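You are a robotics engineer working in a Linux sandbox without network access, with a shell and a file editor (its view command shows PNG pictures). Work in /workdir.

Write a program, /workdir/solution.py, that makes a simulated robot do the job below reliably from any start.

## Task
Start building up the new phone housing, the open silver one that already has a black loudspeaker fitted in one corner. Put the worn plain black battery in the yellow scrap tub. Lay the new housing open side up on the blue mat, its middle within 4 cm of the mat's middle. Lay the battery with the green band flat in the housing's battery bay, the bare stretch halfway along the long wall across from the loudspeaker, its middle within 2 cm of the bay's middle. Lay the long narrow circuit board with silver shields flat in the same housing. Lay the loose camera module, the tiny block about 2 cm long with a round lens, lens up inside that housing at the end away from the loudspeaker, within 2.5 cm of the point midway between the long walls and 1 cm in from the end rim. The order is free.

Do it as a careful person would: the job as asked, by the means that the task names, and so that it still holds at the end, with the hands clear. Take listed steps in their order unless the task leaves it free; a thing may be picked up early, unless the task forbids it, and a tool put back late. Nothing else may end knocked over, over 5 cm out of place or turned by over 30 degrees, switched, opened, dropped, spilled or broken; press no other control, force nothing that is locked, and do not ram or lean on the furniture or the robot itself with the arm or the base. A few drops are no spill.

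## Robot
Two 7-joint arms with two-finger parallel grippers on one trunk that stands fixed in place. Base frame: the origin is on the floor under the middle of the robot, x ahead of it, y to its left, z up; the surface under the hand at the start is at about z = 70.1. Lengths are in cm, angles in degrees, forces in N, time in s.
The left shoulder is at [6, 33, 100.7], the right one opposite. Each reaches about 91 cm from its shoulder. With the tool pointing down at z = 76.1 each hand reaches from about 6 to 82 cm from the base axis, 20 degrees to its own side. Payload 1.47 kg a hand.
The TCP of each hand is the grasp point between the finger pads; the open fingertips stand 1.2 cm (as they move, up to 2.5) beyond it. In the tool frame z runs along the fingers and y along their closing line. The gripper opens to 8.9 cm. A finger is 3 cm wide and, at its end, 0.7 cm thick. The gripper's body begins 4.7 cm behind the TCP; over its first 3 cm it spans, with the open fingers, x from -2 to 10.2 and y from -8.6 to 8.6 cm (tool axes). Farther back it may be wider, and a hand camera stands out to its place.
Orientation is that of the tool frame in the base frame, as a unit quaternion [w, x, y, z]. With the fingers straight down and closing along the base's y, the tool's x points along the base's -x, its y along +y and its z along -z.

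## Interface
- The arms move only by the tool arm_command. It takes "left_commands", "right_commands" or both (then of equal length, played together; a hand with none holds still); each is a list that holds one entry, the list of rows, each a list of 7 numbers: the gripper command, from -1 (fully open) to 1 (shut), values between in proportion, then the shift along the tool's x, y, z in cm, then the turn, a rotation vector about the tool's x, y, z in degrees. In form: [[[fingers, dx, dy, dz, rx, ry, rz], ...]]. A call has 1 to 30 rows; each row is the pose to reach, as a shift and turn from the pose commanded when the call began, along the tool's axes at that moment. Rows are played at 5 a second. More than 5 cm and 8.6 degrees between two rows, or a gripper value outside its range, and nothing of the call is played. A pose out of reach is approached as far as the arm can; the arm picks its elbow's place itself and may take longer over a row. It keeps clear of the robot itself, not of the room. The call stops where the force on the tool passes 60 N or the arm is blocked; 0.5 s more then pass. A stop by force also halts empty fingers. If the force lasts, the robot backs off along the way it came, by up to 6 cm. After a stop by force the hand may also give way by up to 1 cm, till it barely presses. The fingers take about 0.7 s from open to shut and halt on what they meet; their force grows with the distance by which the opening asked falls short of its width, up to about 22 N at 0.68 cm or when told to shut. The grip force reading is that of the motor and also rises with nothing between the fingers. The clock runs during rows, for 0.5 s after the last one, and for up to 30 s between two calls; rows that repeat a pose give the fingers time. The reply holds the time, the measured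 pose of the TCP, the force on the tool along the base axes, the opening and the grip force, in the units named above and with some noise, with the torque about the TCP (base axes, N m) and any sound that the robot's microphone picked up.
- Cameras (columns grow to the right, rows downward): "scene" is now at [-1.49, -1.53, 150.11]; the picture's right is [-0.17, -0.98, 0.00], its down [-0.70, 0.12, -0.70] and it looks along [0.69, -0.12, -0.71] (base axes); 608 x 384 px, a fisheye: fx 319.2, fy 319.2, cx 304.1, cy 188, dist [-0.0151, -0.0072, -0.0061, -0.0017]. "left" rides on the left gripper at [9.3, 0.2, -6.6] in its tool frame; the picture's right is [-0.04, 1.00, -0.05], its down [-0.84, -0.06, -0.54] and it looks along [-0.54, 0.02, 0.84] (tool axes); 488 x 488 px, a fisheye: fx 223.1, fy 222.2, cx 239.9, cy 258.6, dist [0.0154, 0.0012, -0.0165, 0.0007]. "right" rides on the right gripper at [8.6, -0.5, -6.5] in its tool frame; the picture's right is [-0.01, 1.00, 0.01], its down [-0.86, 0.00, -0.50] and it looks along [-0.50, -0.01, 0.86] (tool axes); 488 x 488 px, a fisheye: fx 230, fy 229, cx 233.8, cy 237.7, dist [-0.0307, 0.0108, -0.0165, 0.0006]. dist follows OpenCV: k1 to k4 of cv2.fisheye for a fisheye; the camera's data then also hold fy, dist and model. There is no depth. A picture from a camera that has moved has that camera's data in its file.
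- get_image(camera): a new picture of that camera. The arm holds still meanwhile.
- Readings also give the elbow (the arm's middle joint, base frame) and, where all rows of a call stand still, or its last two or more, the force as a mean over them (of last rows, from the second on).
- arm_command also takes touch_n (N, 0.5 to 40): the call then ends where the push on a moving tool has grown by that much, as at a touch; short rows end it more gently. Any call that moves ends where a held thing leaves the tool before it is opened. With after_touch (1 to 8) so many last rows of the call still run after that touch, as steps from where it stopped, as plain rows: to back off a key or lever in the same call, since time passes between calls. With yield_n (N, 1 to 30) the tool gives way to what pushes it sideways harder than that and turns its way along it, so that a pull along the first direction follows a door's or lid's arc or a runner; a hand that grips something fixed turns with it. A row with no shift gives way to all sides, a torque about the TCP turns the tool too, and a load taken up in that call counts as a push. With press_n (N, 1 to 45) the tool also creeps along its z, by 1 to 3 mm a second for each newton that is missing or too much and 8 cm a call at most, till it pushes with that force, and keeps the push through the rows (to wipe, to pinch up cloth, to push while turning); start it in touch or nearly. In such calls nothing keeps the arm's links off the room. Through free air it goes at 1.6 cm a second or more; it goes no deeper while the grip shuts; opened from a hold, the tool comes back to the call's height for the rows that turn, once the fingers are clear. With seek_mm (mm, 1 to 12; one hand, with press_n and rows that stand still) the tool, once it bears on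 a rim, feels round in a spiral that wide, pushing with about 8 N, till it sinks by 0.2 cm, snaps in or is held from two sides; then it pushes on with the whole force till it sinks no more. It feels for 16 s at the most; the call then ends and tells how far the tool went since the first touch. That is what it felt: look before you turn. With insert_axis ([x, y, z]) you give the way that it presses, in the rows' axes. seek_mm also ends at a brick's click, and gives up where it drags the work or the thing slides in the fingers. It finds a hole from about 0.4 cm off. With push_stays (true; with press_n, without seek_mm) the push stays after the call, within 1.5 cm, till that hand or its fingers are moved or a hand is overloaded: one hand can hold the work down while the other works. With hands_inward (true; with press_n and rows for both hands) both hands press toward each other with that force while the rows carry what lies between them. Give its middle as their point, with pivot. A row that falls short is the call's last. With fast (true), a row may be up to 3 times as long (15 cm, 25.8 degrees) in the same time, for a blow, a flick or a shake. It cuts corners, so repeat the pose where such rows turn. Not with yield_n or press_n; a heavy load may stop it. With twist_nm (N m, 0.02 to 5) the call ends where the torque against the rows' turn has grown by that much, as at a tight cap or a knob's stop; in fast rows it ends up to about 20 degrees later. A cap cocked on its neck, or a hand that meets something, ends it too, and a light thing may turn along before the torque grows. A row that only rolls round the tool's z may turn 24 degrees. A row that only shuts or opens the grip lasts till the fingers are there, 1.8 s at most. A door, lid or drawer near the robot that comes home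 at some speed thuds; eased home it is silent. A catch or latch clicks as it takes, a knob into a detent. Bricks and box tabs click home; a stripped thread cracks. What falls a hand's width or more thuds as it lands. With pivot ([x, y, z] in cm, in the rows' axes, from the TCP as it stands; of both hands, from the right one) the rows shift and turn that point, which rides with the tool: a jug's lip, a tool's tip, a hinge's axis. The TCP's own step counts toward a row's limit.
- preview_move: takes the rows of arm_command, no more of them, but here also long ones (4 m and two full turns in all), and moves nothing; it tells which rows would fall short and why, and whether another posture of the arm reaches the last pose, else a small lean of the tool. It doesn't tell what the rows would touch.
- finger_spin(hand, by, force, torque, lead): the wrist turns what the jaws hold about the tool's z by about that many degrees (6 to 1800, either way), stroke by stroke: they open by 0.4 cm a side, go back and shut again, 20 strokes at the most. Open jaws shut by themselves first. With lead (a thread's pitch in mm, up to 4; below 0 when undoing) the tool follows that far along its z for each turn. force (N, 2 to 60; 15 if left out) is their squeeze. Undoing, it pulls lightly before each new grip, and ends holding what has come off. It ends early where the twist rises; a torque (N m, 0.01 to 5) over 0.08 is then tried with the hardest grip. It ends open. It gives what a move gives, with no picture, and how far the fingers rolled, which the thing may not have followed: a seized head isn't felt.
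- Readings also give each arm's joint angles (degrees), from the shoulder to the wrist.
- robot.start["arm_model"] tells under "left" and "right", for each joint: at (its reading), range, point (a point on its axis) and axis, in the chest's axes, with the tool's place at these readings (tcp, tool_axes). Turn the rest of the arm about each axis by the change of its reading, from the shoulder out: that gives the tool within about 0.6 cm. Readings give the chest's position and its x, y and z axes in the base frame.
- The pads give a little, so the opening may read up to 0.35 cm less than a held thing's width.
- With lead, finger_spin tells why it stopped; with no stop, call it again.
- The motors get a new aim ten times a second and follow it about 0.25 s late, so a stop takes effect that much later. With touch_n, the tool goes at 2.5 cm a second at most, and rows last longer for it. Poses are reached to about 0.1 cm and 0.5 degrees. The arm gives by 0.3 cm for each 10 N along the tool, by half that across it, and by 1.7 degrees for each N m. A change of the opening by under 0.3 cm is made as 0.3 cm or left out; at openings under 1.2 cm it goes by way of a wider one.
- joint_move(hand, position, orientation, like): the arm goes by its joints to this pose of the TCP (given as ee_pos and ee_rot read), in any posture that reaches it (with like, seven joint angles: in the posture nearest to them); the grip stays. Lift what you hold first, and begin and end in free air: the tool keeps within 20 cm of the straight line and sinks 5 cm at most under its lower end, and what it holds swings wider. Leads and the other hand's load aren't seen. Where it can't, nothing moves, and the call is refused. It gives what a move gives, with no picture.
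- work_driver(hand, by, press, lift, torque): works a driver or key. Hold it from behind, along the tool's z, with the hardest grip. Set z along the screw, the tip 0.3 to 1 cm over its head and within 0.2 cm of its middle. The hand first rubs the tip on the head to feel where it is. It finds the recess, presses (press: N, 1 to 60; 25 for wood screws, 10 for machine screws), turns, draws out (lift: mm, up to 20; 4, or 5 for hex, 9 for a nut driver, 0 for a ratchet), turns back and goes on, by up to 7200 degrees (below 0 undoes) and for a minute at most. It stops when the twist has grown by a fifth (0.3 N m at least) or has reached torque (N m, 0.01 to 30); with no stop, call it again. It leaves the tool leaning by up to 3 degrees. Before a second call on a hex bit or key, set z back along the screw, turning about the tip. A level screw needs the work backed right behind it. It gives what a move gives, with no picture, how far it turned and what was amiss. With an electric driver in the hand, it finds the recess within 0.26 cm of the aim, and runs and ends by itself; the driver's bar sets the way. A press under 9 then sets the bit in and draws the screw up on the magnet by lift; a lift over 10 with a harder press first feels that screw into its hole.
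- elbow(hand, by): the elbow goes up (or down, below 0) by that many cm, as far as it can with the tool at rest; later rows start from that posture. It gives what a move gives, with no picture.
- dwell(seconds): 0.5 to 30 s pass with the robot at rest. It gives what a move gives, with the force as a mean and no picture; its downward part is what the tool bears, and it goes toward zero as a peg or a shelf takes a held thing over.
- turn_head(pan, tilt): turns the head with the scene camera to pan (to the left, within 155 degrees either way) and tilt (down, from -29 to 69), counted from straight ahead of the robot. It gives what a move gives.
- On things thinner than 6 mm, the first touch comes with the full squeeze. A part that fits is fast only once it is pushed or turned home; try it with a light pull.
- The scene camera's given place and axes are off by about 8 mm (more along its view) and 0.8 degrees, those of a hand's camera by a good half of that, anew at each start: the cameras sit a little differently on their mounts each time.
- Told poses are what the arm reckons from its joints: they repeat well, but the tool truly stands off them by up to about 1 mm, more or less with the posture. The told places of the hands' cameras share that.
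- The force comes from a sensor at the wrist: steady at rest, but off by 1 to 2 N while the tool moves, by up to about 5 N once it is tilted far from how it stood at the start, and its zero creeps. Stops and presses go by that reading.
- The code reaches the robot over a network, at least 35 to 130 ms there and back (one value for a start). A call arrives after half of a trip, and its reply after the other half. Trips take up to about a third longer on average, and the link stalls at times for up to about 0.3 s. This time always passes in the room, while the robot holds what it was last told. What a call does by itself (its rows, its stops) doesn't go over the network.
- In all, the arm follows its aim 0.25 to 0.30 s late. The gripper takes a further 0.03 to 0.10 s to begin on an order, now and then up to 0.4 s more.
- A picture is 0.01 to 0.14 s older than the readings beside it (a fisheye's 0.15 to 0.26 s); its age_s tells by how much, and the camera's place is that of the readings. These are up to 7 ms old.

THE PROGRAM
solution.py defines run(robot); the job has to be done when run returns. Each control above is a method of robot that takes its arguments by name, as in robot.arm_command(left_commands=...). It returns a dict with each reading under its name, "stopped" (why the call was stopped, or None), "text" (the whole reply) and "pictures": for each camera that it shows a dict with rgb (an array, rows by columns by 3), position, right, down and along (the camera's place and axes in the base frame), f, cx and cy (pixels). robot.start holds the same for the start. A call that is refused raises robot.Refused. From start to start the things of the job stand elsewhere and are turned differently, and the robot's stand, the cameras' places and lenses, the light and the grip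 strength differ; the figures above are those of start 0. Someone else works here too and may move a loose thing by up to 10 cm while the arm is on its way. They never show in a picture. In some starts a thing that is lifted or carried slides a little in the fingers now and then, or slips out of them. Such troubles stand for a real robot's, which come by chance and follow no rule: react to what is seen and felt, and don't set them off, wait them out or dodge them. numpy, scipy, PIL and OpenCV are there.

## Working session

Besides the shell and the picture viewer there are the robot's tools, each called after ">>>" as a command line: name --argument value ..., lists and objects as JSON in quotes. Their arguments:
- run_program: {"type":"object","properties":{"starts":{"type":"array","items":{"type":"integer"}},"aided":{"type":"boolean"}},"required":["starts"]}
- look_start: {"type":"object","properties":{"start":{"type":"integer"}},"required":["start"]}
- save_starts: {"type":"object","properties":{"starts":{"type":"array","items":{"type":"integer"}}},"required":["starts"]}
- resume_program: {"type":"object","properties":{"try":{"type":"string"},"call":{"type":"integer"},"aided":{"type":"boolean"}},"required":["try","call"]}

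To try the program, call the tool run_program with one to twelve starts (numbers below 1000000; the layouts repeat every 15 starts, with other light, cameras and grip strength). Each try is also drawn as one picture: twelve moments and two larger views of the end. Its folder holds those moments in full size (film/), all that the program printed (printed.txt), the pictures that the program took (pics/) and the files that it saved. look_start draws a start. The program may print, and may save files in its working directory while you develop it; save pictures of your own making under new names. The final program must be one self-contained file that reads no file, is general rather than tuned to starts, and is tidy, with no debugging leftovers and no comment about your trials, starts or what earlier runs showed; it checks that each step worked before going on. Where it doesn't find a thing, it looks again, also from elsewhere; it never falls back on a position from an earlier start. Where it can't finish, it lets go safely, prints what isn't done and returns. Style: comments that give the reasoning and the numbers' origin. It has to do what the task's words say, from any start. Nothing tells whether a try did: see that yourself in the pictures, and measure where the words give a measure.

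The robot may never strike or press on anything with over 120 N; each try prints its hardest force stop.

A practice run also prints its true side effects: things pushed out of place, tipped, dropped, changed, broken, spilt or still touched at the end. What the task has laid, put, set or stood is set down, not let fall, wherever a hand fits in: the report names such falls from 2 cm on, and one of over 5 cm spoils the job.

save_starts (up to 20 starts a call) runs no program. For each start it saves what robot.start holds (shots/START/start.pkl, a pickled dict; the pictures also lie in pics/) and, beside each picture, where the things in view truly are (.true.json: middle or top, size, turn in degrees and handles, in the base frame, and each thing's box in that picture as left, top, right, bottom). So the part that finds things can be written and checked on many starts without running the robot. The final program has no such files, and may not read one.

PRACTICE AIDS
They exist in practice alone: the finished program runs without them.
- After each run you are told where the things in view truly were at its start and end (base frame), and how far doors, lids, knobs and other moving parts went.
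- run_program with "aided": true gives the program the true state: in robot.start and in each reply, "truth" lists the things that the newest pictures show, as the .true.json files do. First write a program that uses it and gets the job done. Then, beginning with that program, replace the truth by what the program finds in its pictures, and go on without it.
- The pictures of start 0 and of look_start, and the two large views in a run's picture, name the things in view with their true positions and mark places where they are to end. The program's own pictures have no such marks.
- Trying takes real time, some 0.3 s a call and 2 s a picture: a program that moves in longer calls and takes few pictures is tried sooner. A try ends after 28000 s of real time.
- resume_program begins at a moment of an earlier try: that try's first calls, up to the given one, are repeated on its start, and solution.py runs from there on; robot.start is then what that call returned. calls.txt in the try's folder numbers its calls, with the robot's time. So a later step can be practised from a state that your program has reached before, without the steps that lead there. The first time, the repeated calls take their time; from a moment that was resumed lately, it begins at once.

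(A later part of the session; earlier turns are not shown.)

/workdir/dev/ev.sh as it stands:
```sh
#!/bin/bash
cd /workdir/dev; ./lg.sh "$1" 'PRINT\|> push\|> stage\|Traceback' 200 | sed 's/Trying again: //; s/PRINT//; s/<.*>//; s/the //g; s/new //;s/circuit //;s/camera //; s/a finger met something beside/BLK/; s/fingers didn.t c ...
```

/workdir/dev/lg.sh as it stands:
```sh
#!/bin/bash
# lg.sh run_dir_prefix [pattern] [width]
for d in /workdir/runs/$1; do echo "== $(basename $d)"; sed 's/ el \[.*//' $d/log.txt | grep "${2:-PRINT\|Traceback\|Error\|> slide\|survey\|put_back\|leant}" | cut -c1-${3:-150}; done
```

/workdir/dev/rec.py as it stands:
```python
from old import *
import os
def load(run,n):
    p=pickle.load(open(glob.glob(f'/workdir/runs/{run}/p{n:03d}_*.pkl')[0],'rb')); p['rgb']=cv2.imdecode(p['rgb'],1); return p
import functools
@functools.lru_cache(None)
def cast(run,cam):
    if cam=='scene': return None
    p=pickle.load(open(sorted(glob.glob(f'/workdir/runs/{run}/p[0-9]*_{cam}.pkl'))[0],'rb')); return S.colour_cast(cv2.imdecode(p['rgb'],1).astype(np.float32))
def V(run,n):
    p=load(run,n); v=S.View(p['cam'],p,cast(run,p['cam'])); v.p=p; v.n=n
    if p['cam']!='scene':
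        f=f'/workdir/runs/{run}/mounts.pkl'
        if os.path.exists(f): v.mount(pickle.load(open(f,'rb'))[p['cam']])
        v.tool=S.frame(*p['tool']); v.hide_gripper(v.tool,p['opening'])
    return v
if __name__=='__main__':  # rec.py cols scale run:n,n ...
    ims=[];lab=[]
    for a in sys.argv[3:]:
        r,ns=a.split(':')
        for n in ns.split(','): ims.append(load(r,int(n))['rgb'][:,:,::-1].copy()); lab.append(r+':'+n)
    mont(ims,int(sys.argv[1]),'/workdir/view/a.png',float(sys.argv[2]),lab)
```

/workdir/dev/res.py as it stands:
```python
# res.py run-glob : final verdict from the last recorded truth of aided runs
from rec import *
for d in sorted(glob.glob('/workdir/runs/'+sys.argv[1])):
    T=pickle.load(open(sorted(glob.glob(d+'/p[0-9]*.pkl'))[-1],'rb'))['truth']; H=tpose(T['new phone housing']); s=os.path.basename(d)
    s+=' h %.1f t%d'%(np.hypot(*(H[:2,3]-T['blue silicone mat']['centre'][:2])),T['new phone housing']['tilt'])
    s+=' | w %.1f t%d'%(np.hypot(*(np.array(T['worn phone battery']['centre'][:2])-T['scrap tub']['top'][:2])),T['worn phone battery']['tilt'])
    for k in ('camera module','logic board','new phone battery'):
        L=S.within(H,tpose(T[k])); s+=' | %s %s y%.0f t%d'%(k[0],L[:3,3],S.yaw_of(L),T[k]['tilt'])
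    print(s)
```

>>> run_program --starts '[236,237,238,239,240,241,242,243]' --aided true

```text
start 236: the program ran to its end; ended at 899 s after 635 calls; force stops 0; side effects: none; picture: runs/032_start236/film.png
truly, at the start (base frame, cm): worn phone battery middle [52.0, -0.1, 71.0], turned -80.0 degrees; scrap tub top [64.0, -25.3, 71.0], turned 12.0 degrees; new phone housing middle [40.7, 26.8, 74.0], turned -77.0 degrees; blue silicone mat middle [48.1, 11.5, 70.8], turned -86.0 degrees; new phone battery middle [74.9, 4.1, 70.8], turned -61.0 degrees; new housing battery bay top [39.8, 27.9, 73.8], turned -77.0 degrees; logic board middle [73.6, -4.2, 70.7], turned 139.0 degrees; camera module middle [60.0, 20.9, 71.1], turned 105.0 degrees; new housing bracket seat top [47.2, 28.7, 73.8], turned -77.0 degrees; brass screwdriver with a blue ring middle [47.5, -7.0, 71.5], turned -72.0 degrees; blue ringed driver swivel cap middle [41.6, -8.9, 71.5], turned to 0.0 degrees (shut 0.0, open 360.0); tweezer leg middle [39.9, -10.6, 71.4], turned to -0.0 degrees (shut 0.0, open 3.0); curved tweezers middle [40.8, -10.6, 71.1], turned -19.0 degrees; cable bracket middle [60.7, -0.6, 71.0], turned -73.0 degrees; yellow scrap tub middle [64.0, -25.3, 73.0], turned 12.0 degrees; vibration motor middle [60.5, 8.6, 71.0], turned -75.0 degrees
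truly, at the end (base frame, cm): worn phone battery middle [64.1, -25.7, 71.2], turned -168.0 degrees; scrap tub top [64.0, -25.4, 71.0], turned 12.0 degrees; new phone housing middle [47.8, 11.3, 71.2], turned -161.0 degrees; blue silicone mat middle [48.0, 11.5, 70.8], turned -86.0 degrees; new phone battery middle [48.7, 12.7, 71.1], turned -162.0 degrees; new housing battery bay top [48.8, 12.3, 70.9], turned -161.0 degrees; logic board middle [47.1, 8.7, 71.2], turned -162.0 degrees; camera module middle [49.4, 6.5, 71.2], turned 109.0 degrees; new housing bracket seat top [50.4, 5.0, 70.9], turned -161.0 degrees; tool case lid middle [42.1, 26.1, 73.5], turned to -0.0 degrees (shut 0.0, open 178.0); ribbed driver swivel cap middle [38.4, 26.2, 71.7], turned to 0.0 degrees (shut 0.0, open 360.0); teal driver swivel cap middle [38.2, 24.8, 71.7], turned to -0.0 degrees (shut 0.0, open 360.0); ribbed silver screwdriver middle [44.1, 28.6, 71.7], turned -67.0 degrees; faceted driver swivel cap middle [37.2, 23.2, 71.6], turned to -0.0 degrees (shut 0.0, open 360.0); teal screwdriver middle [43.9, 27.2, 71.7], turned -67.0 degrees; clear tool case middle [42.1, 26.2, 71.9], turned -78.0 degrees
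truly, parts that move: blue ringed driver swivel cap turns from 0 (shut) to 360 (open) degrees: 0 at the start, 0 to 0 on the way, 0 at the end; tweezer leg turns from 0 (shut) to 3 (open) degrees: -0 at the start, -0 to -0 on the way, -0 at the end; tool case lid turns from 0 (shut) to 178 (open) degrees: -0 at the start, -0 to -0 on the way, -0 at the end; teal driver swivel cap turns from 0 (shut) to 360 (open) degrees: -0 at the start, -0 to -0 on the way, -0 at the end; faceted driver swivel cap turns from 0 (shut) to 360 (open) degrees: 0 at the start, 0 to 0 on the way, -0 at the end; black ringed driver swivel cap turns from 0 (shut) to 360 (open) degrees: -0 at the start, -0 to -0 on the way, 0 at the end; clear drawer slides from -42 (shut) to 130 (open) mm: 0 at the start, 0 to 0 on the way, 0 at the end; ribbed driver swivel cap turns from 0 (shut) to 360 (open) degrees: 0 at the start, 0 to 0 on the way, 0 at the end
Done: all five parts were seen in their places.

start 237: the program ran to its end; ended at 782 s after 545 calls; force stops 0; side effects: none; picture: runs/032_start237/film.png
truly, at the start (base frame, cm): worn phone battery middle [54.1, -9.3, 71.6], turned 104.0 degrees; scrap tub top [58.8, -33.9, 71.6], turned 80.0 degrees; new phone housing middle [48.1, 19.6, 74.6], turned -88.0 degrees; blue silicone mat middle [52.3, 3.2, 71.5], turned -97.0 degrees; new phone battery middle [66.0, -26.4, 71.4], turned -94.0 degrees; new housing battery bay top [47.5, 20.9, 74.4], turned -88.0 degrees; logic board middle [82.3, 2.5, 71.3], turned 97.0 degrees; camera module middle [65.6, 9.4, 71.8], turned 88.0 degrees; new housing bracket seat top [54.9, 20.3, 74.4], turned -88.0 degrees; yellow scrap tub middle [58.8, -33.9, 73.6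], turned 80.0 degrees; new charging board middle [41.1, 20.4, 74.6], turned -88.0 degrees; cracked loudspeaker middle [42.9, 17.1, 74.5], turned -88.0 degrees; tool case lid middle [49.2, 18.9, 74.1], turned to -0.0 degrees (shut 0.0, open 178.0); cable bracket middle [62.4, -11.1, 71.6], turned -85.0 degrees; faceted driver swivel cap middle [43.8, 17.0, 72.2], turned to 0.0 degrees (shut 0.0, open 360.0); brass screwdriver with a blue ring middle [48.2, -14.8, 72.2], turned -83.0 degrees
truly, at the end (base frame, cm): worn phone battery middle [58.7, -34.6, 71.8], turned 80.0 degrees; scrap tub top [58.7, -34.5, 71.7], turned 81.0 degrees; new phone housing middle [51.9, 2.6, 71.8], turned 158.0 degrees; blue silicone mat middle [52.3, 3.2, 71.5], turned -97.0 degrees; new phone battery middle [53.4, 3.0, 71.7], turned -22.0 degrees; new housing battery bay top [53.3, 2.7, 71.6], turned 158.0 degrees; logic board middle [49.5, 1.2, 71.8], turned 160.0 degrees; camera module middle [49.9, -1.8, 71.9], turned 68.0 degrees; new housing bracket seat top [49.7, -3.8, 71.6], turned 158.0 degrees; tweezer leg middle [40.1, -16.9, 72.0], turned to -0.0 degrees (shut 0.0, open 3.0); ribbed driver swivel cap middle [45.7, 19.5, 72.3], turned to 0.0 degrees (shut 0.0, open 360.0); curved tweezers middle [41.0, -17.0, 71.7], turned -31.0 degrees; tool case lid middle [49.3, 18.7, 74.1], turned to -0.0 degrees (shut 0.0, open 178.0); teal driver swivel cap middle [45.2, 18.2, 72.3], turned to -0.0 degrees (shut 0.0, open 360.0); faceted driver swivel cap middle [43.9, 16.8, 72.2], turned to 0.0 degrees (shut 0.0, open 360.0); pale green cable tie middle [49.2, 30.7, 68.5], turned 131.0 degrees
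truly, parts that move: tool case lid turns from 0 (shut) to 178 (open) degrees: -0 at the start, -0 to -0 on the way, -0 at the end; faceted driver swivel cap turns from 0 (shut) to 360 (open) degrees: 0 at the start, 0 to 0 on the way, 0 at the end; tweezer leg turns from 0 (shut) to 3 (open) degrees: -0 at the start, -0 to -0 on the way, -0 at the end; blue ringed driver swivel cap turns from 0 (shut) to 360 (open) degrees: 0 at the start, 0 to 0 on the way, 0 at the end; black ringed driver swivel cap turns from 0 (shut) to 360 (open) degrees: -0 at the start, -0 to -0 on the way, -0 at the end; clear drawer slides from -42 (shut) to 130 (open) mm: 0 at the start, 0 to 0 on the way, 0 at the end; teal driver swivel cap turns from 0 (shut) to 360 (open) degrees: -0 at the start, -0 to -0 on the way, -0 at the end; ribbed driver swivel cap turns from 0 (shut) to 360 (open) degrees: 0 at the start, 0 to 0 on the way, 0 at the end
Done: all five parts were seen in their places.

start 238: the program ran to its end; ended at 878 s after 609 calls; force stops 0; side effects: none; picture: runs/032_start238/film.png
truly, at the start (base frame, cm): worn phone battery middle [50.8, -4.7, 70.4], turned -108.0 degrees; scrap tub top [59.9, -41.2, 70.3], turned 81.0 degrees; new phone housing middle [45.1, 23.6, 73.4], turned -88.0 degrees; blue silicone mat middle [49.4, 7.2, 70.2], turned -97.0 degrees; new phone battery middle [61.5, -24.0, 70.1], turned -84.0 degrees; new housing battery bay top [44.5, 24.9, 73.2], turned -88.0 degrees; logic board middle [74.3, 6.9, 70.1], turned 109.0 degrees; camera module middle [62.3, 14.3, 70.5], turned 98.0 degrees; new housing bracket seat top [51.9, 24.2, 73.2], turned -88.0 degrees; tool case lid middle [46.3, 22.9, 72.9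], turned to -0.0 degrees (shut 0.0, open 178.0); new charging board middle [38.1, 24.4, 73.3], turned -88.0 degrees; cracked loudspeaker middle [39.9, 21.1, 73.3], turned -88.0 degrees; clear tool case middle [46.3, 23.0, 71.3], turned -89.0 degrees; faceted silver screwdriver middle [47.1, 21.7, 71.0], turned -83.0 degrees; teal driver swivel cap middle [42.1, 22.4, 71.0], turned to -0.0 degrees (shut 0.0, open 360.0); faceted driver swivel cap middle [40.8, 21.0, 71.0], turned to 0.0 degrees (shut 0.0, open 360.0)
truly, at the end (base frame, cm): worn phone battery middle [59.5, -42.3, 70.5], turned -99.0 degrees; scrap tub top [59.7, -42.2, 70.3], turned 80.0 degrees; new phone housing middle [49.0, 6.7, 70.6], turned 158.0 degrees; blue silicone mat middle [49.4, 7.2, 70.2], turned -97.0 degrees; new phone battery middle [50.5, 7.1, 70.5], turned -22.0 degrees; new housing battery bay top [50.4, 6.7, 70.3], turned 158.0 degrees; logic board middle [46.8, 5.2, 70.6], turned 157.0 degrees; camera module middle [47.0, 2.1, 70.6], turned 67.0 degrees; new housing bracket seat top [46.8, 0.2, 70.3], turned 158.0 degrees; ribbed driver swivel cap middle [42.7, 23.6, 71.1], turned to 0.0 degrees (shut 0.0, open 360.0); tool case lid middle [46.3, 22.8, 72.9], turned to -0.0 degrees (shut 0.0, open 178.0); teal driver swivel cap middle [42.2, 22.3, 71.0], turned to -0.0 degrees (shut 0.0, open 360.0); faceted driver swivel cap middle [40.9, 20.9, 71.0], turned to -0.0 degrees (shut 0.0, open 360.0); ribbed silver screwdriver middle [48.8, 24.8, 71.1], turned -79.0 degrees; clear tool case middle [46.3, 22.9, 71.3], turned -90.0 degrees; teal screwdriver middle [48.3, 23.4, 71.0], turned -80.0 degrees
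truly, parts that move: tool case lid turns from 0 (shut) to 178 (open) degrees: -0 at the start, -0 to -0 on the way, -0 at the end; teal driver swivel cap turns from 0 (shut) to 360 (open) degrees: -0 at the start, -0 to -0 on the way, -0 at the end; faceted driver swivel cap turns from 0 (shut) to 360 (open) degrees: 0 at the start, 0 to 0 on the way, -0 at the end; tweezer leg turns from 0 (shut) to 3 (open) degrees: -0 at the start, -0 to -0 on the way, -0 at the end; blue ringed driver swivel cap turns from 0 (shut) to 360 (open) degrees: 0 at the start, 0 to 0 on the way, 0 at the end; black ringed driver swivel cap turns from 0 (shut) to 360 (open) degrees: -0 at the start, -0 to -0 on the way, -0 at the end; extractor rotor turns from 0 (shut) to 360 (open) degrees: 0 at the start, 0 to 0 on the way, 0 at the end; clear drawer slides from -42 (shut) to 130 (open) mm: 0 at the start, 0 to 0 on the way, 0 at the end
Done: all five parts were seen in their places.

start 239: the program ran to its end; ended at 704 s after 500 calls; force stops 0; side effects: new phone housing was let fall 3 cm into its place; picture: runs/032_start239/film.png
truly, at the start (base frame, cm): worn phone battery middle [50.7, -5.8, 70.7], turned 96.0 degrees; scrap tub top [63.4, -30.3, 70.7], turned -179.0 degrees; new phone housing middle [42.3, 22.6, 73.7], turned -84.0 degrees; blue silicone mat middle [47.8, 6.5, 70.5], turned -93.0 degrees; new phone battery middle [70.9, -12.8, 70.4], turned -78.0 degrees; new housing battery bay top [41.6, 23.8, 73.5], turned -84.0 degrees; logic board middle [67.4, -2.4, 70.4], turned -176.0 degrees; camera module middle [60.6, 14.2, 70.8], turned -41.0 degrees; new housing bracket seat top [49.0, 23.7, 73.5], turned -84.0 degrees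; brass screwdriver with a blue ring middle [45.0, -11.8, 71.2], turned -79.0 degrees; tool case lid middle [43.5, 22.0, 73.2], turned to -0.0 degrees (shut 0.0, open 178.0); blue ringed driver swivel cap middle [38.9, -12.9, 71.2], turned to 0.0 degrees (shut 0.0, open 360.0); tweezer leg middle [37.0, -14.4, 71.1], turned to -0.0 degrees (shut 0.0, open 3.0); teal screwdriver middle [45.5, 22.8, 71.4], turned -75.0 degrees; cracked loudspeaker middle [37.3, 19.7, 73.6], turned -84.0 degrees; curved tweezers middle [37.9, -14.5, 70.8], turned -26.0 degrees
truly, at the end (base frame, cm): worn phone battery middle [66.8, -31.5, 70.8], turned 174.0 degrees; scrap tub top [66.8, -31.4, 70.7], turned 174.0 degrees; new phone housing middle [47.4, 6.4, 70.9], turned -169.0 degrees; blue silicone mat middle [47.8, 6.5, 70.5], turned -93.0 degrees; new phone battery middle [48.5, 7.7, 70.8], turned 11.0 degrees; new housing battery bay top [48.6, 7.3, 70.6], turned -169.0 degrees; logic board middle [46.3, 3.9, 70.9], turned -168.0 degrees; camera module middle [49.3, 1.8, 70.9], turned -78.0 degrees; new housing bracket seat top [49.2, -0.2, 70.6], turned -169.0 degrees; tool case lid middle [43.6, 21.9, 73.2], turned to -0.0 degrees (shut 0.0, open 178.0); ribbed driver swivel cap middle [39.9, 22.4, 71.4], turned to 0.0 degrees (shut 0.0, open 360.0); teal driver swivel cap middle [39.5, 21.1, 71.3], turned to -0.0 degrees (shut 0.0, open 360.0); ribbed silver screwdriver middle [45.9, 24.1, 71.4], turned -74.0 degrees; faceted driver swivel cap middle [38.3, 19.6, 71.3], turned to 0.0 degrees (shut 0.0, open 360.0); pale green cable tie middle [42.6, 33.7, 67.5], turned 135.0 degrees; teal screwdriver middle [45.5, 22.7, 71.3], turned -75.0 degrees
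truly, parts that move: tool case lid turns from 0 (shut) to 178 (open) degrees: -0 at the start, -0 to -0 on the way, -0 at the end; blue ringed driver swivel cap turns from 0 (shut) to 360 (open) degrees: 0 at the start, 0 to 0 on the way, 0 at the end; tweezer leg turns from 0 (shut) to 3 (open) degrees: -0 at the start, -0 to -0 on the way, -0 at the end; teal driver swivel cap turns from 0 (shut) to 360 (open) degrees: -0 at the start, -0 to -0 on the way, -0 at the end; faceted driver swivel cap turns from 0 (shut) to 360 (open) degrees: 0 at the start, 0 to 0 on the way, 0 at the end; black ringed driver swivel cap turns from 0 (shut) to 360 (open) degrees: -0 at the start, -0 to -0 on the way, -0 at the end; clear drawer slides from -42 (shut) to 130 (open) mm: 0 at the start, 0 to 0 on the way, 0 at the end; ribbed driver swivel cap turns from 0 (shut) to 360 (open) degrees: 0 at the start, 0 to 0 on the way, 0 at the end
Done: all five parts were seen in their places.

start 240: the program ran to its end; ended at 1073 s after 787 calls; force stops 0; side effects: none; picture: runs/032_start240/film.png
truly, at the start (base frame, cm): worn phone battery middle [57.0, 2.7, 70.5], turned 107.0 degrees; scrap tub top [87.9, -29.2, 70.5], turned -76.0 degrees; new phone housing middle [46.5, 32.6, 73.5], turned -79.0 degrees; blue silicone mat middle [53.7, 14.6, 70.3], turned -87.0 degrees; new phone battery middle [83.0, -17.5, 70.2], turned -79.0 degrees; new housing battery bay top [45.6, 33.7, 73.3], turned -79.0 degrees; logic board middle [79.4, 20.0, 70.2], turned 125.0 degrees; new housing bracket seat top [53.1, 34.2, 73.3], turned -79.0 degrees; cracked loudspeaker middle [41.7, 29.3, 73.4], turned -79.0 degrees; new charging board middle [39.4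, 32.3, 73.5], turned -79.0 degrees; tool case lid middle [47.7, 32.0, 73.0], turned to -0.0 degrees (shut 0.0, open 178.0); faceted driver swivel cap middle [42.6, 29.4, 71.1], turned to 0.0 degrees (shut 0.0, open 360.0); faceted silver screwdriver middle [48.6, 31.0, 71.1], turned -75.0 degrees; brass screwdriver with a black ring middle [42.5, 17.6, 70.9], turned -16.0 degrees; clear tool case middle [47.7, 32.1, 71.4], turned -81.0 degrees; small red and white brush middle [51.7, 28.9, 70.9], turned 99.0 degrees
truly, at the end (base frame, cm): 
truly, parts that move: tool case lid turns from 0 (shut) to 178 (open) degrees: -0 at the start, -0 to -0 on the way, -0 at the end; faceted driver swivel cap turns from 0 (shut) to 360 (open) degrees: 0 at the start, 0 to 0 on the way, 0 at the end; blue ringed driver swivel cap turns from 0 (shut) to 360 (open) degrees: 0 at the start, 0 to 0 on the way, -0 at the end; tweezer leg turns from 0 (shut) to 3 (open) degrees: -0 at the start, -0 to -0 on the way, -0 at the end; black ringed driver swivel cap turns from 0 (shut) to 360 (open) degrees: -0 at the start, -0 to -0 on the way, -0 at the end; extractor rotor turns from 0 (shut) to 360 (open) degrees: -0 at the start, -0 to -0 on the way, -0 at the end; clear drawer slides from -42 (shut) to 130 (open) mm: 0 at the start, 0 to 0 on the way, 0 at the end; teal driver swivel cap turns from 0 (shut) to 360 (open) degrees: -0 at the start, -0 to -0 on the way, -0 at the end
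Done: all five parts were seen in their places.

start 241: the program ran to its end; ended at 785 s after 529 calls; force stops 0; side effects: none; picture: runs/032_start241/film.png
truly, at the start (base frame, cm): worn phone battery middle [49.4, 0.2, 70.3], turned 81.0 degrees; scrap tub top [68.3, -29.3, 70.2], turned -40.0 degrees; new phone housing middle [39.5, 28.5, 73.3], turned -78.0 degrees; blue silicone mat middle [46.5, 12.0, 70.1], turned -91.0 degrees; new phone battery middle [70.4, -15.8, 70.0], turned -96.0 degrees; new housing battery bay top [38.6, 29.6, 73.0], turned -78.0 degrees; logic board middle [72.3, 8.5, 70.0], turned -174.0 degrees; camera module middle [58.8, 20.1, 70.4], turned -85.0 degrees; new housing bracket seat top [46.0, 30.3, 73.1], turned -78.0 degrees; cable bracket middle [58.1, -1.1, 70.2], turned -78.0 degrees; tool case lid middle [40.7, 28.0, 72.8], turned to -0.0 degrees (shut 0.0, open 178.0); brass screwdriver with a blue ring middle [44.3, -6.4, 70.8], turned -77.0 degrees; cracked loudspeaker middle [34.8, 25.1, 73.2], turned -78.0 degrees; yellow scrap tub middle [68.3, -29.3, 72.0], turned -40.0 degrees; faceted silver screwdriver middle [41.7, 26.9, 70.9], turned -73.0 degrees; new charging board middle [32.4, 28.0, 73.2], turned -78.0 degrees
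truly, at the end (base frame, cm): worn phone battery middle [69.8, -30.9, 70.4], turned 132.0 degrees; scrap tub top [69.8, -30.9, 70.2], turned -48.0 degrees; new phone housing middle [46.6, 11.7, 70.4], turned -166.0 degrees; blue silicone mat middle [46.5, 12.0, 70.1], turned -91.0 degrees; new phone battery middle [47.6, 13.2, 70.4], turned 14.0 degrees; new housing battery bay top [47.7, 12.6, 70.2], turned -166.0 degrees; logic board middle [45.5, 9.1, 70.5], turned -165.0 degrees; camera module middle [47.7, 6.8, 70.5], turned -76.0 degrees; new housing bracket seat top [48.6, 5.2, 70.2], turned -166.0 degrees; tool case lid middle [40.8, 27.8, 72.8], turned to -0.0 degrees (shut 0.0, open 178.0); ribbed driver swivel cap middle [37.1, 27.9, 70.9], turned to 0.0 degrees (shut 0.0, open 360.0); teal driver swivel cap middle [36.9, 26.5, 70.9], turned to -0.0 degrees (shut 0.0, open 360.0); ribbed silver screwdriver middle [42.9, 30.2, 71.0], turned -68.0 degrees; faceted driver swivel cap middle [35.9, 24.9, 70.9], turned to -0.0 degrees (shut 0.0, open 360.0); teal screwdriver middle [42.7, 28.8, 70.9], turned -69.0 degrees; clear tool case middle [40.8, 27.9, 71.2], turned -79.0 degrees
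truly, parts that move: tool case lid turns from 0 (shut) to 178 (open) degrees: -0 at the start, -0 to -0 on the way, -0 at the end; blue ringed driver swivel cap turns from 0 (shut) to 360 (open) degrees: 0 at the start, 0 to 0 on the way, 0 at the end; tweezer leg turns from 0 (shut) to 3 (open) degrees: -0 at the start, -0 to -0 on the way, -0 at the end; black ringed driver swivel cap turns from 0 (shut) to 360 (open) degrees: -0 at the start, -0 to -0 on the way, -0 at the end; clear drawer slides from -42 (shut) to 130 (open) mm: 0 at the start, 0 to 0 on the way, 0 at the end; spray bottle trigger turns from 0 (shut) to 20 (open) degrees: -0 at the start, -0 to -0 on the way, -0 at the end; extractor rotor turns from 0 (shut) to 360 (open) degrees: -0 at the start, -0 to -0 on the way, -0 at the end; faceted driver swivel cap turns from 0 (shut) to 360 (open) degrees: -0 at the start, -0 to -0 on the way, -0 at the end
Done: all five parts were seen in their places.

start 242: the program ran to its end; ended at 1048 s after 839 calls; force stops 1, the hardest at 60 N; side effects: none; picture: runs/032_start242/film.png
truly, at the start (base frame, cm): worn phone battery middle [50.1, -0.8, 71.0], turned -90.0 degrees; scrap tub top [65.7, -21.5, 71.0], turned 113.0 degrees; new phone housing middle [43.1, 28.5, 74.1], turned -77.0 degrees; blue silicone mat middle [47.6, 11.3, 70.9], turned -94.0 degrees; new phone battery middle [72.3, 5.2, 70.8], turned -99.0 degrees; new housing battery bay top [42.2, 29.6, 73.8], turned -77.0 degrees; logic board middle [70.8, 13.0, 70.7], turned -113.0 degrees; camera module middle [60.1, 18.9, 71.1], turned -75.0 degrees; new housing bracket seat top [49.6, 30.4, 73.9], turned -77.0 degrees; tool case lid middle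 [44.4, 28.0, 73.5], turned to -0.0 degrees (shut 0.0, open 178.0); brass screwdriver with a blue ring middle [44.5, -6.9, 71.6], turned -80.0 degrees; cable bracket middle [58.5, -2.3, 71.0], turned -81.0 degrees; cracked loudspeaker middle [38.5, 25.0, 73.9], turned -77.0 degrees; new charging board middle [36.1, 27.9, 74.0], turned -77.0 degrees; faceted silver screwdriver middle [45.4, 27.0, 71.7], turned -72.0 degrees; clear tool case middle [44.3, 28.1, 72.0], turned -78.0 degrees
truly, at the end (base frame, cm): worn phone battery middle [66.5, -23.4, 71.2], turned -67.0 degrees; scrap tub top [66.5, -23.3, 71.0], turned 113.0 degrees; new phone housing middle [46.1, 10.7, 71.2], turned -169.0 degrees; blue silicone mat middle [47.6, 11.3, 70.9], turned -94.0 degrees; new phone battery middle [47.2, 12.0, 71.1], turned -169.0 degrees; new housing battery bay top [47.3, 11.6, 71.0], turned -169.0 degrees; logic board middle [44.9, 8.2, 71.2], turned -170.0 degrees; camera module middle [47.0, 5.8, 71.2], turned -79.0 degrees; new housing bracket seat top [47.8, 4.1, 71.0], turned -169.0 degrees; tool case lid middle [44.4, 27.9, 73.5], turned to -0.0 degrees (shut 0.0, open 178.0); ribbed driver swivel cap middle [40.7, 28.0, 71.7], turned to 0.0 degrees (shut 0.0, open 360.0); teal driver swivel cap middle [40.5, 26.6, 71.7], turned to -0.0 degrees (shut 0.0, open 360.0); faceted driver swivel cap middle [39.5, 25.0, 71.6], turned to -0.0 degrees (shut 0.0, open 360.0); ribbed silver screwdriver middle [46.5, 30.4, 71.8], turned -67.0 degrees; clear tool case middle [44.4, 28.0, 72.0], turned -78.0 degrees; teal screwdriver middle [46.3, 29.0, 71.7], turned -68.0 degrees
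truly, parts that move: tool case lid turns from 0 (shut) to 178 (open) degrees: -0 at the start, -0 to -0 on the way, -0 at the end; blue ringed driver swivel cap turns from 0 (shut) to 360 (open) degrees: 0 at the start, 0 to 0 on the way, 0 at the end; tweezer leg turns from 0 (shut) to 3 (open) degrees: -0 at the start, -0 to -0 on the way, -0 at the end; faceted driver swivel cap turns from 0 (shut) to 360 (open) degrees: 0 at the start, 0 to 0 on the way, -0 at the end; black ringed driver swivel cap turns from 0 (shut) to 360 (open) degrees: -0 at the start, -0 to -0 on the way, -0 at the end; clear drawer slides from -42 (shut) to 130 (open) mm: 0 at the start, 0 to 0 on the way, 0 at the end; teal driver swivel cap turns from 0 (shut) to 360 (open) degrees: -0 at the start, -0 to -0 on the way, -0 at the end; ribbed driver swivel cap turns from 0 (shut) to 360 (open) degrees: 0 at the start, 0 to 0 on the way, 0 at the end
Done: all five parts were seen in their places.

start 243: the program ran to its end; ended at 1019 s after 698 calls; force stops 0; side effects: none; picture: runs/032_start243/film.png
truly, at the start (base frame, cm): worn phone battery middle [57.0, 1.7, 70.6], turned 88.0 degrees; scrap tub top [74.7, -20.2, 70.6], turned 23.0 degrees; new phone housing middle [49.2, 30.8, 73.6], turned -86.0 degrees; blue silicone mat middle [54.3, 13.9, 70.4], turned -92.0 degrees; new phone battery middle [78.1, 1.4, 70.4], turned -68.0 degrees; new housing battery bay top [48.5, 32.0, 73.4], turned -86.0 degrees; logic board middle [76.4, 8.6, 70.3], turned 122.0 degrees; new housing bracket seat top [55.9, 31.7, 73.4], turned -86.0 degrees; tweezer leg middle [43.8, -7.1, 71.0], turned to -0.0 degrees (shut 0.0, open 3.0); brass screwdriver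 with a blue ring middle [51.7, -4.4, 71.2], turned -78.0 degrees; curved tweezers middle [44.7, -7.2, 70.7], turned -26.0 degrees; cracked loudspeaker middle [44.0, 28.1, 73.5], turned -86.0 degrees; new charging board middle [42.1, 31.3, 73.6], turned -86.0 degrees; tool case lid middle [50.3, 30.1, 73.1], turned to -0.0 degrees (shut 0.0, open 178.0); faceted driver swivel cap middle [45.0, 28.0, 71.2], turned to 0.0 degrees (shut 0.0, open 360.0); faceted silver screwdriver middle [51.2, 29.0, 71.3], turned -81.0 degrees
truly, at the end (base frame, cm): worn phone battery middle [75.0, -20.4, 70.8], turned 25.0 degrees; scrap tub top [74.9, -20.4, 70.6], turned 24.0 degrees; new phone housing middle [54.2, 14.0, 70.8], turned 178.0 degrees; blue silicone mat middle [54.3, 13.9, 70.4], turned -92.0 degrees; new phone battery middle [55.6, 14.7, 70.7], turned 178.0 degrees; new housing battery bay top [55.6, 14.5, 70.6], turned 178.0 degrees; logic board middle [52.6, 11.8, 70.8], turned 177.0 degrees; camera module middle [54.0, 8.9, 70.8], turned -93.0 degrees; new housing bracket seat top [54.4, 7.1, 70.6], turned 178.0 degrees; ribbed driver swivel cap middle [46.7, 30.7, 71.3], turned to 0.0 degrees (shut 0.0, open 360.0); faceted driver swivel cap middle [45.0, 27.9, 71.2], turned to -0.0 degrees (shut 0.0, open 360.0); teal driver swivel cap middle [46.2, 29.4, 71.3], turned to -0.0 degrees (shut 0.0, open 360.0); tool case lid middle [50.3, 30.1, 73.1], turned to -0.0 degrees (shut 0.0, open 178.0); clear tool case middle [50.3, 30.1, 71.5], turned -87.0 degrees; faceted silver screwdriver middle [51.2, 28.9, 71.3], turned -81.0 degrees; ribbed silver screwdriver middle [52.7, 32.2, 71.3], turned -76.0 degrees
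truly, parts that move: tweezer leg turns from 0 (shut) to 3 (open) degrees: -0 at the start, -0 to -0 on the way, -0 at the end; tool case lid turns from 0 (shut) to 178 (open) degrees: -0 at the start, -0 to -0 on the way, -0 at the end; faceted driver swivel cap turns from 0 (shut) to 360 (open) degrees: 0 at the start, 0 to 0 on the way, -0 at the end; black ringed driver swivel cap turns from 0 (shut) to 360 (open) degrees: -0 at the start, -0 to -0 on the way, -0 at the end; blue ringed driver swivel cap turns from 0 (shut) to 360 (open) degrees: 0 at the start, 0 to 0 on the way, 0 at the end; clear drawer slides from -42 (shut) to 130 (open) mm: 0 at the start, 0 to 0 on the way, 0 at the end; teal driver swivel cap turns from 0 (shut) to 360 (open) degrees: -0 at the start, -0 to -0 on the way, -0 at the end; ribbed driver swivel cap turns from 0 (shut) to 360 (open) degrees: 0 at the start, 0 to 0 on the way, 0 at the end
Done: all five parts were seen in their places.
```

```bash
cd /workdir/dev && ./ev.sh '032*' 1500; python3 res.py '032*'
```

```text
032_start236: 77 worn bat GONE;114 DROP worn bat 10.16;117 worn bat SLIP;204 DROP hou 7.77;207 hou SLIP;329 DROP board 16.24;332 board SLIP;432 DROP bat 7.49;435 bat SLIP;491 bat SLIP;542 MISS bat alone;635 DONE;
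032_start237: 92 DROP worn bat 13.36;95 worn bat SLIP;182 DROP hou 6.17;185 hou SLIP;307 DROP board 17.74;310 board SLIP;447 DROP bat 15.43;450 bat SLIP;545 DONE;
032_start238: 98 DROP worn bat 9.06;101 worn bat SLIP;211 DROP hou 10.35;214 hou SLIP;350 DROP board 11.80;353 board SLIP;408 board SLIP;508 DROP bat 2.13;511 bat SLIP;609 DONE;
032_start239: 100 DROP worn bat 9.77;103 worn bat SLIP;214 DROP hou 0.89;217 hou SLIP;305 DROP board 0.91;308 board SLIP;318 sl module 180 2.24;399 DROP bat 19.69;402 bat SLIP;500 DONE;
032_start240: 91 worn bat GONE;140 DROP worn bat 10.85;143 worn bat SLIP;176 MISS worn bat alone;236 worn bat SLIP;345 hou SLIP;378 DROP hou 9.14;381 hou SLIP;497 MISS board alone;557 DROP board 7.77;560 board SLIP;717 DROP bat 2.22;720 bat SLIP;787 DONE;
032_start241: 100 DROP worn bat 7.27;103 worn bat SLIP;213 DROP hou 11.84;216 hou SLIP;353 DROP board 4.13;356 board SLIP;428 DROP bat 23.74;431 bat SLIP;529 DONE;
032_start242: 98 DROP worn bat 7.53;101 worn bat SLIP;157 MISS worn bat alone;244 DROP hou 11.98;252 hou SLIP;371 board SLIP;432 DROP board 7.37;435 board SLIP;585 DROP bat 6.13;588 bat SLIP;643 bat SLIP;694 MISS bat alone;746 MISS bat alone;839 DONE;
032_start243: 104 DROP worn bat 11.32;107 worn bat SLIP;193 DROP hou 13.39;196 hou SLIP;346 DROP board 4.31;349 board SLIP;400 MISS board alone;499 DROP bat 13.13;502 bat SLIP;555 MISS bat alone;606 MISS bat alone;698 DONE;

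032_start236 h 0.3 t0 | w 0.3 t0 | c [ 5.06 -0.05  0.1 ] y-90 t0 | l [ 2.23 -1.51  0.2 ] y-1 t4 | n [-1.03  1.31  0.1 ] y-1 t0
032_start237 h 0.7 t0 | w 0.1 t0 | c [ 4.83 -0.21  0.15] y-90 t0 | l [ 2.2 -1.7  0.2] y2 t5 | n [-0.93  1.24  0.1 ] y-180 t0
032_start238 h 0.6 t0 | w 0.2 t0 | c [ 5.01 -0.13  0.1 ] y-91 t0 | l [ 2.21 -1.48  0.2 ] y-1 t5 | n [-0.93  1.24  0.1 ] y-180 t0
032_start239 h 0.4 t0 | w 0.1 t0 | c [4.88 0.99 0.1 ] y91 t0 | l [ 2.24 -1.56  0.2 ] y1 t4 | n [-1.07  1.33  0.1 ] y180 t0
032_start240 h 19.4 t2 | w 0.2 t180 | c [ 16.84 -12.95  -2.85] y-151 t0 | l [ 29.89 -18.65  -3.1 ] y-156 t0 | n [ 26.43 -56.38  -3.1 ] y1 t0
032_start241 h 0.3 t0 | w 0.0 t0 | c [ 5.02 -0.12  0.2 ] y90 t0 | l [ 2.26 -1.7   0.3 ] y1 t4 | n [-1.21  1.33  0.2 ] y-180 t0
032_start242 h 1.6 t0 | w 0.1 t0 | c [ 4.98 -0.05  0.1 ] y90 t0 | l [ 2.23 -1.65  0.2 ] y-1 t4 | n [-1.07  1.33  0.1 ] y-0 t0
032_start243 h 0.1 t0 | w 0.1 t0 | c [ 5.1  -0.02  0.1 ] y89 t0 | l [ 2.25 -1.52  0.2 ] y-1 t4 | n [-0.75  1.37  0.1 ] y-0 t0
```

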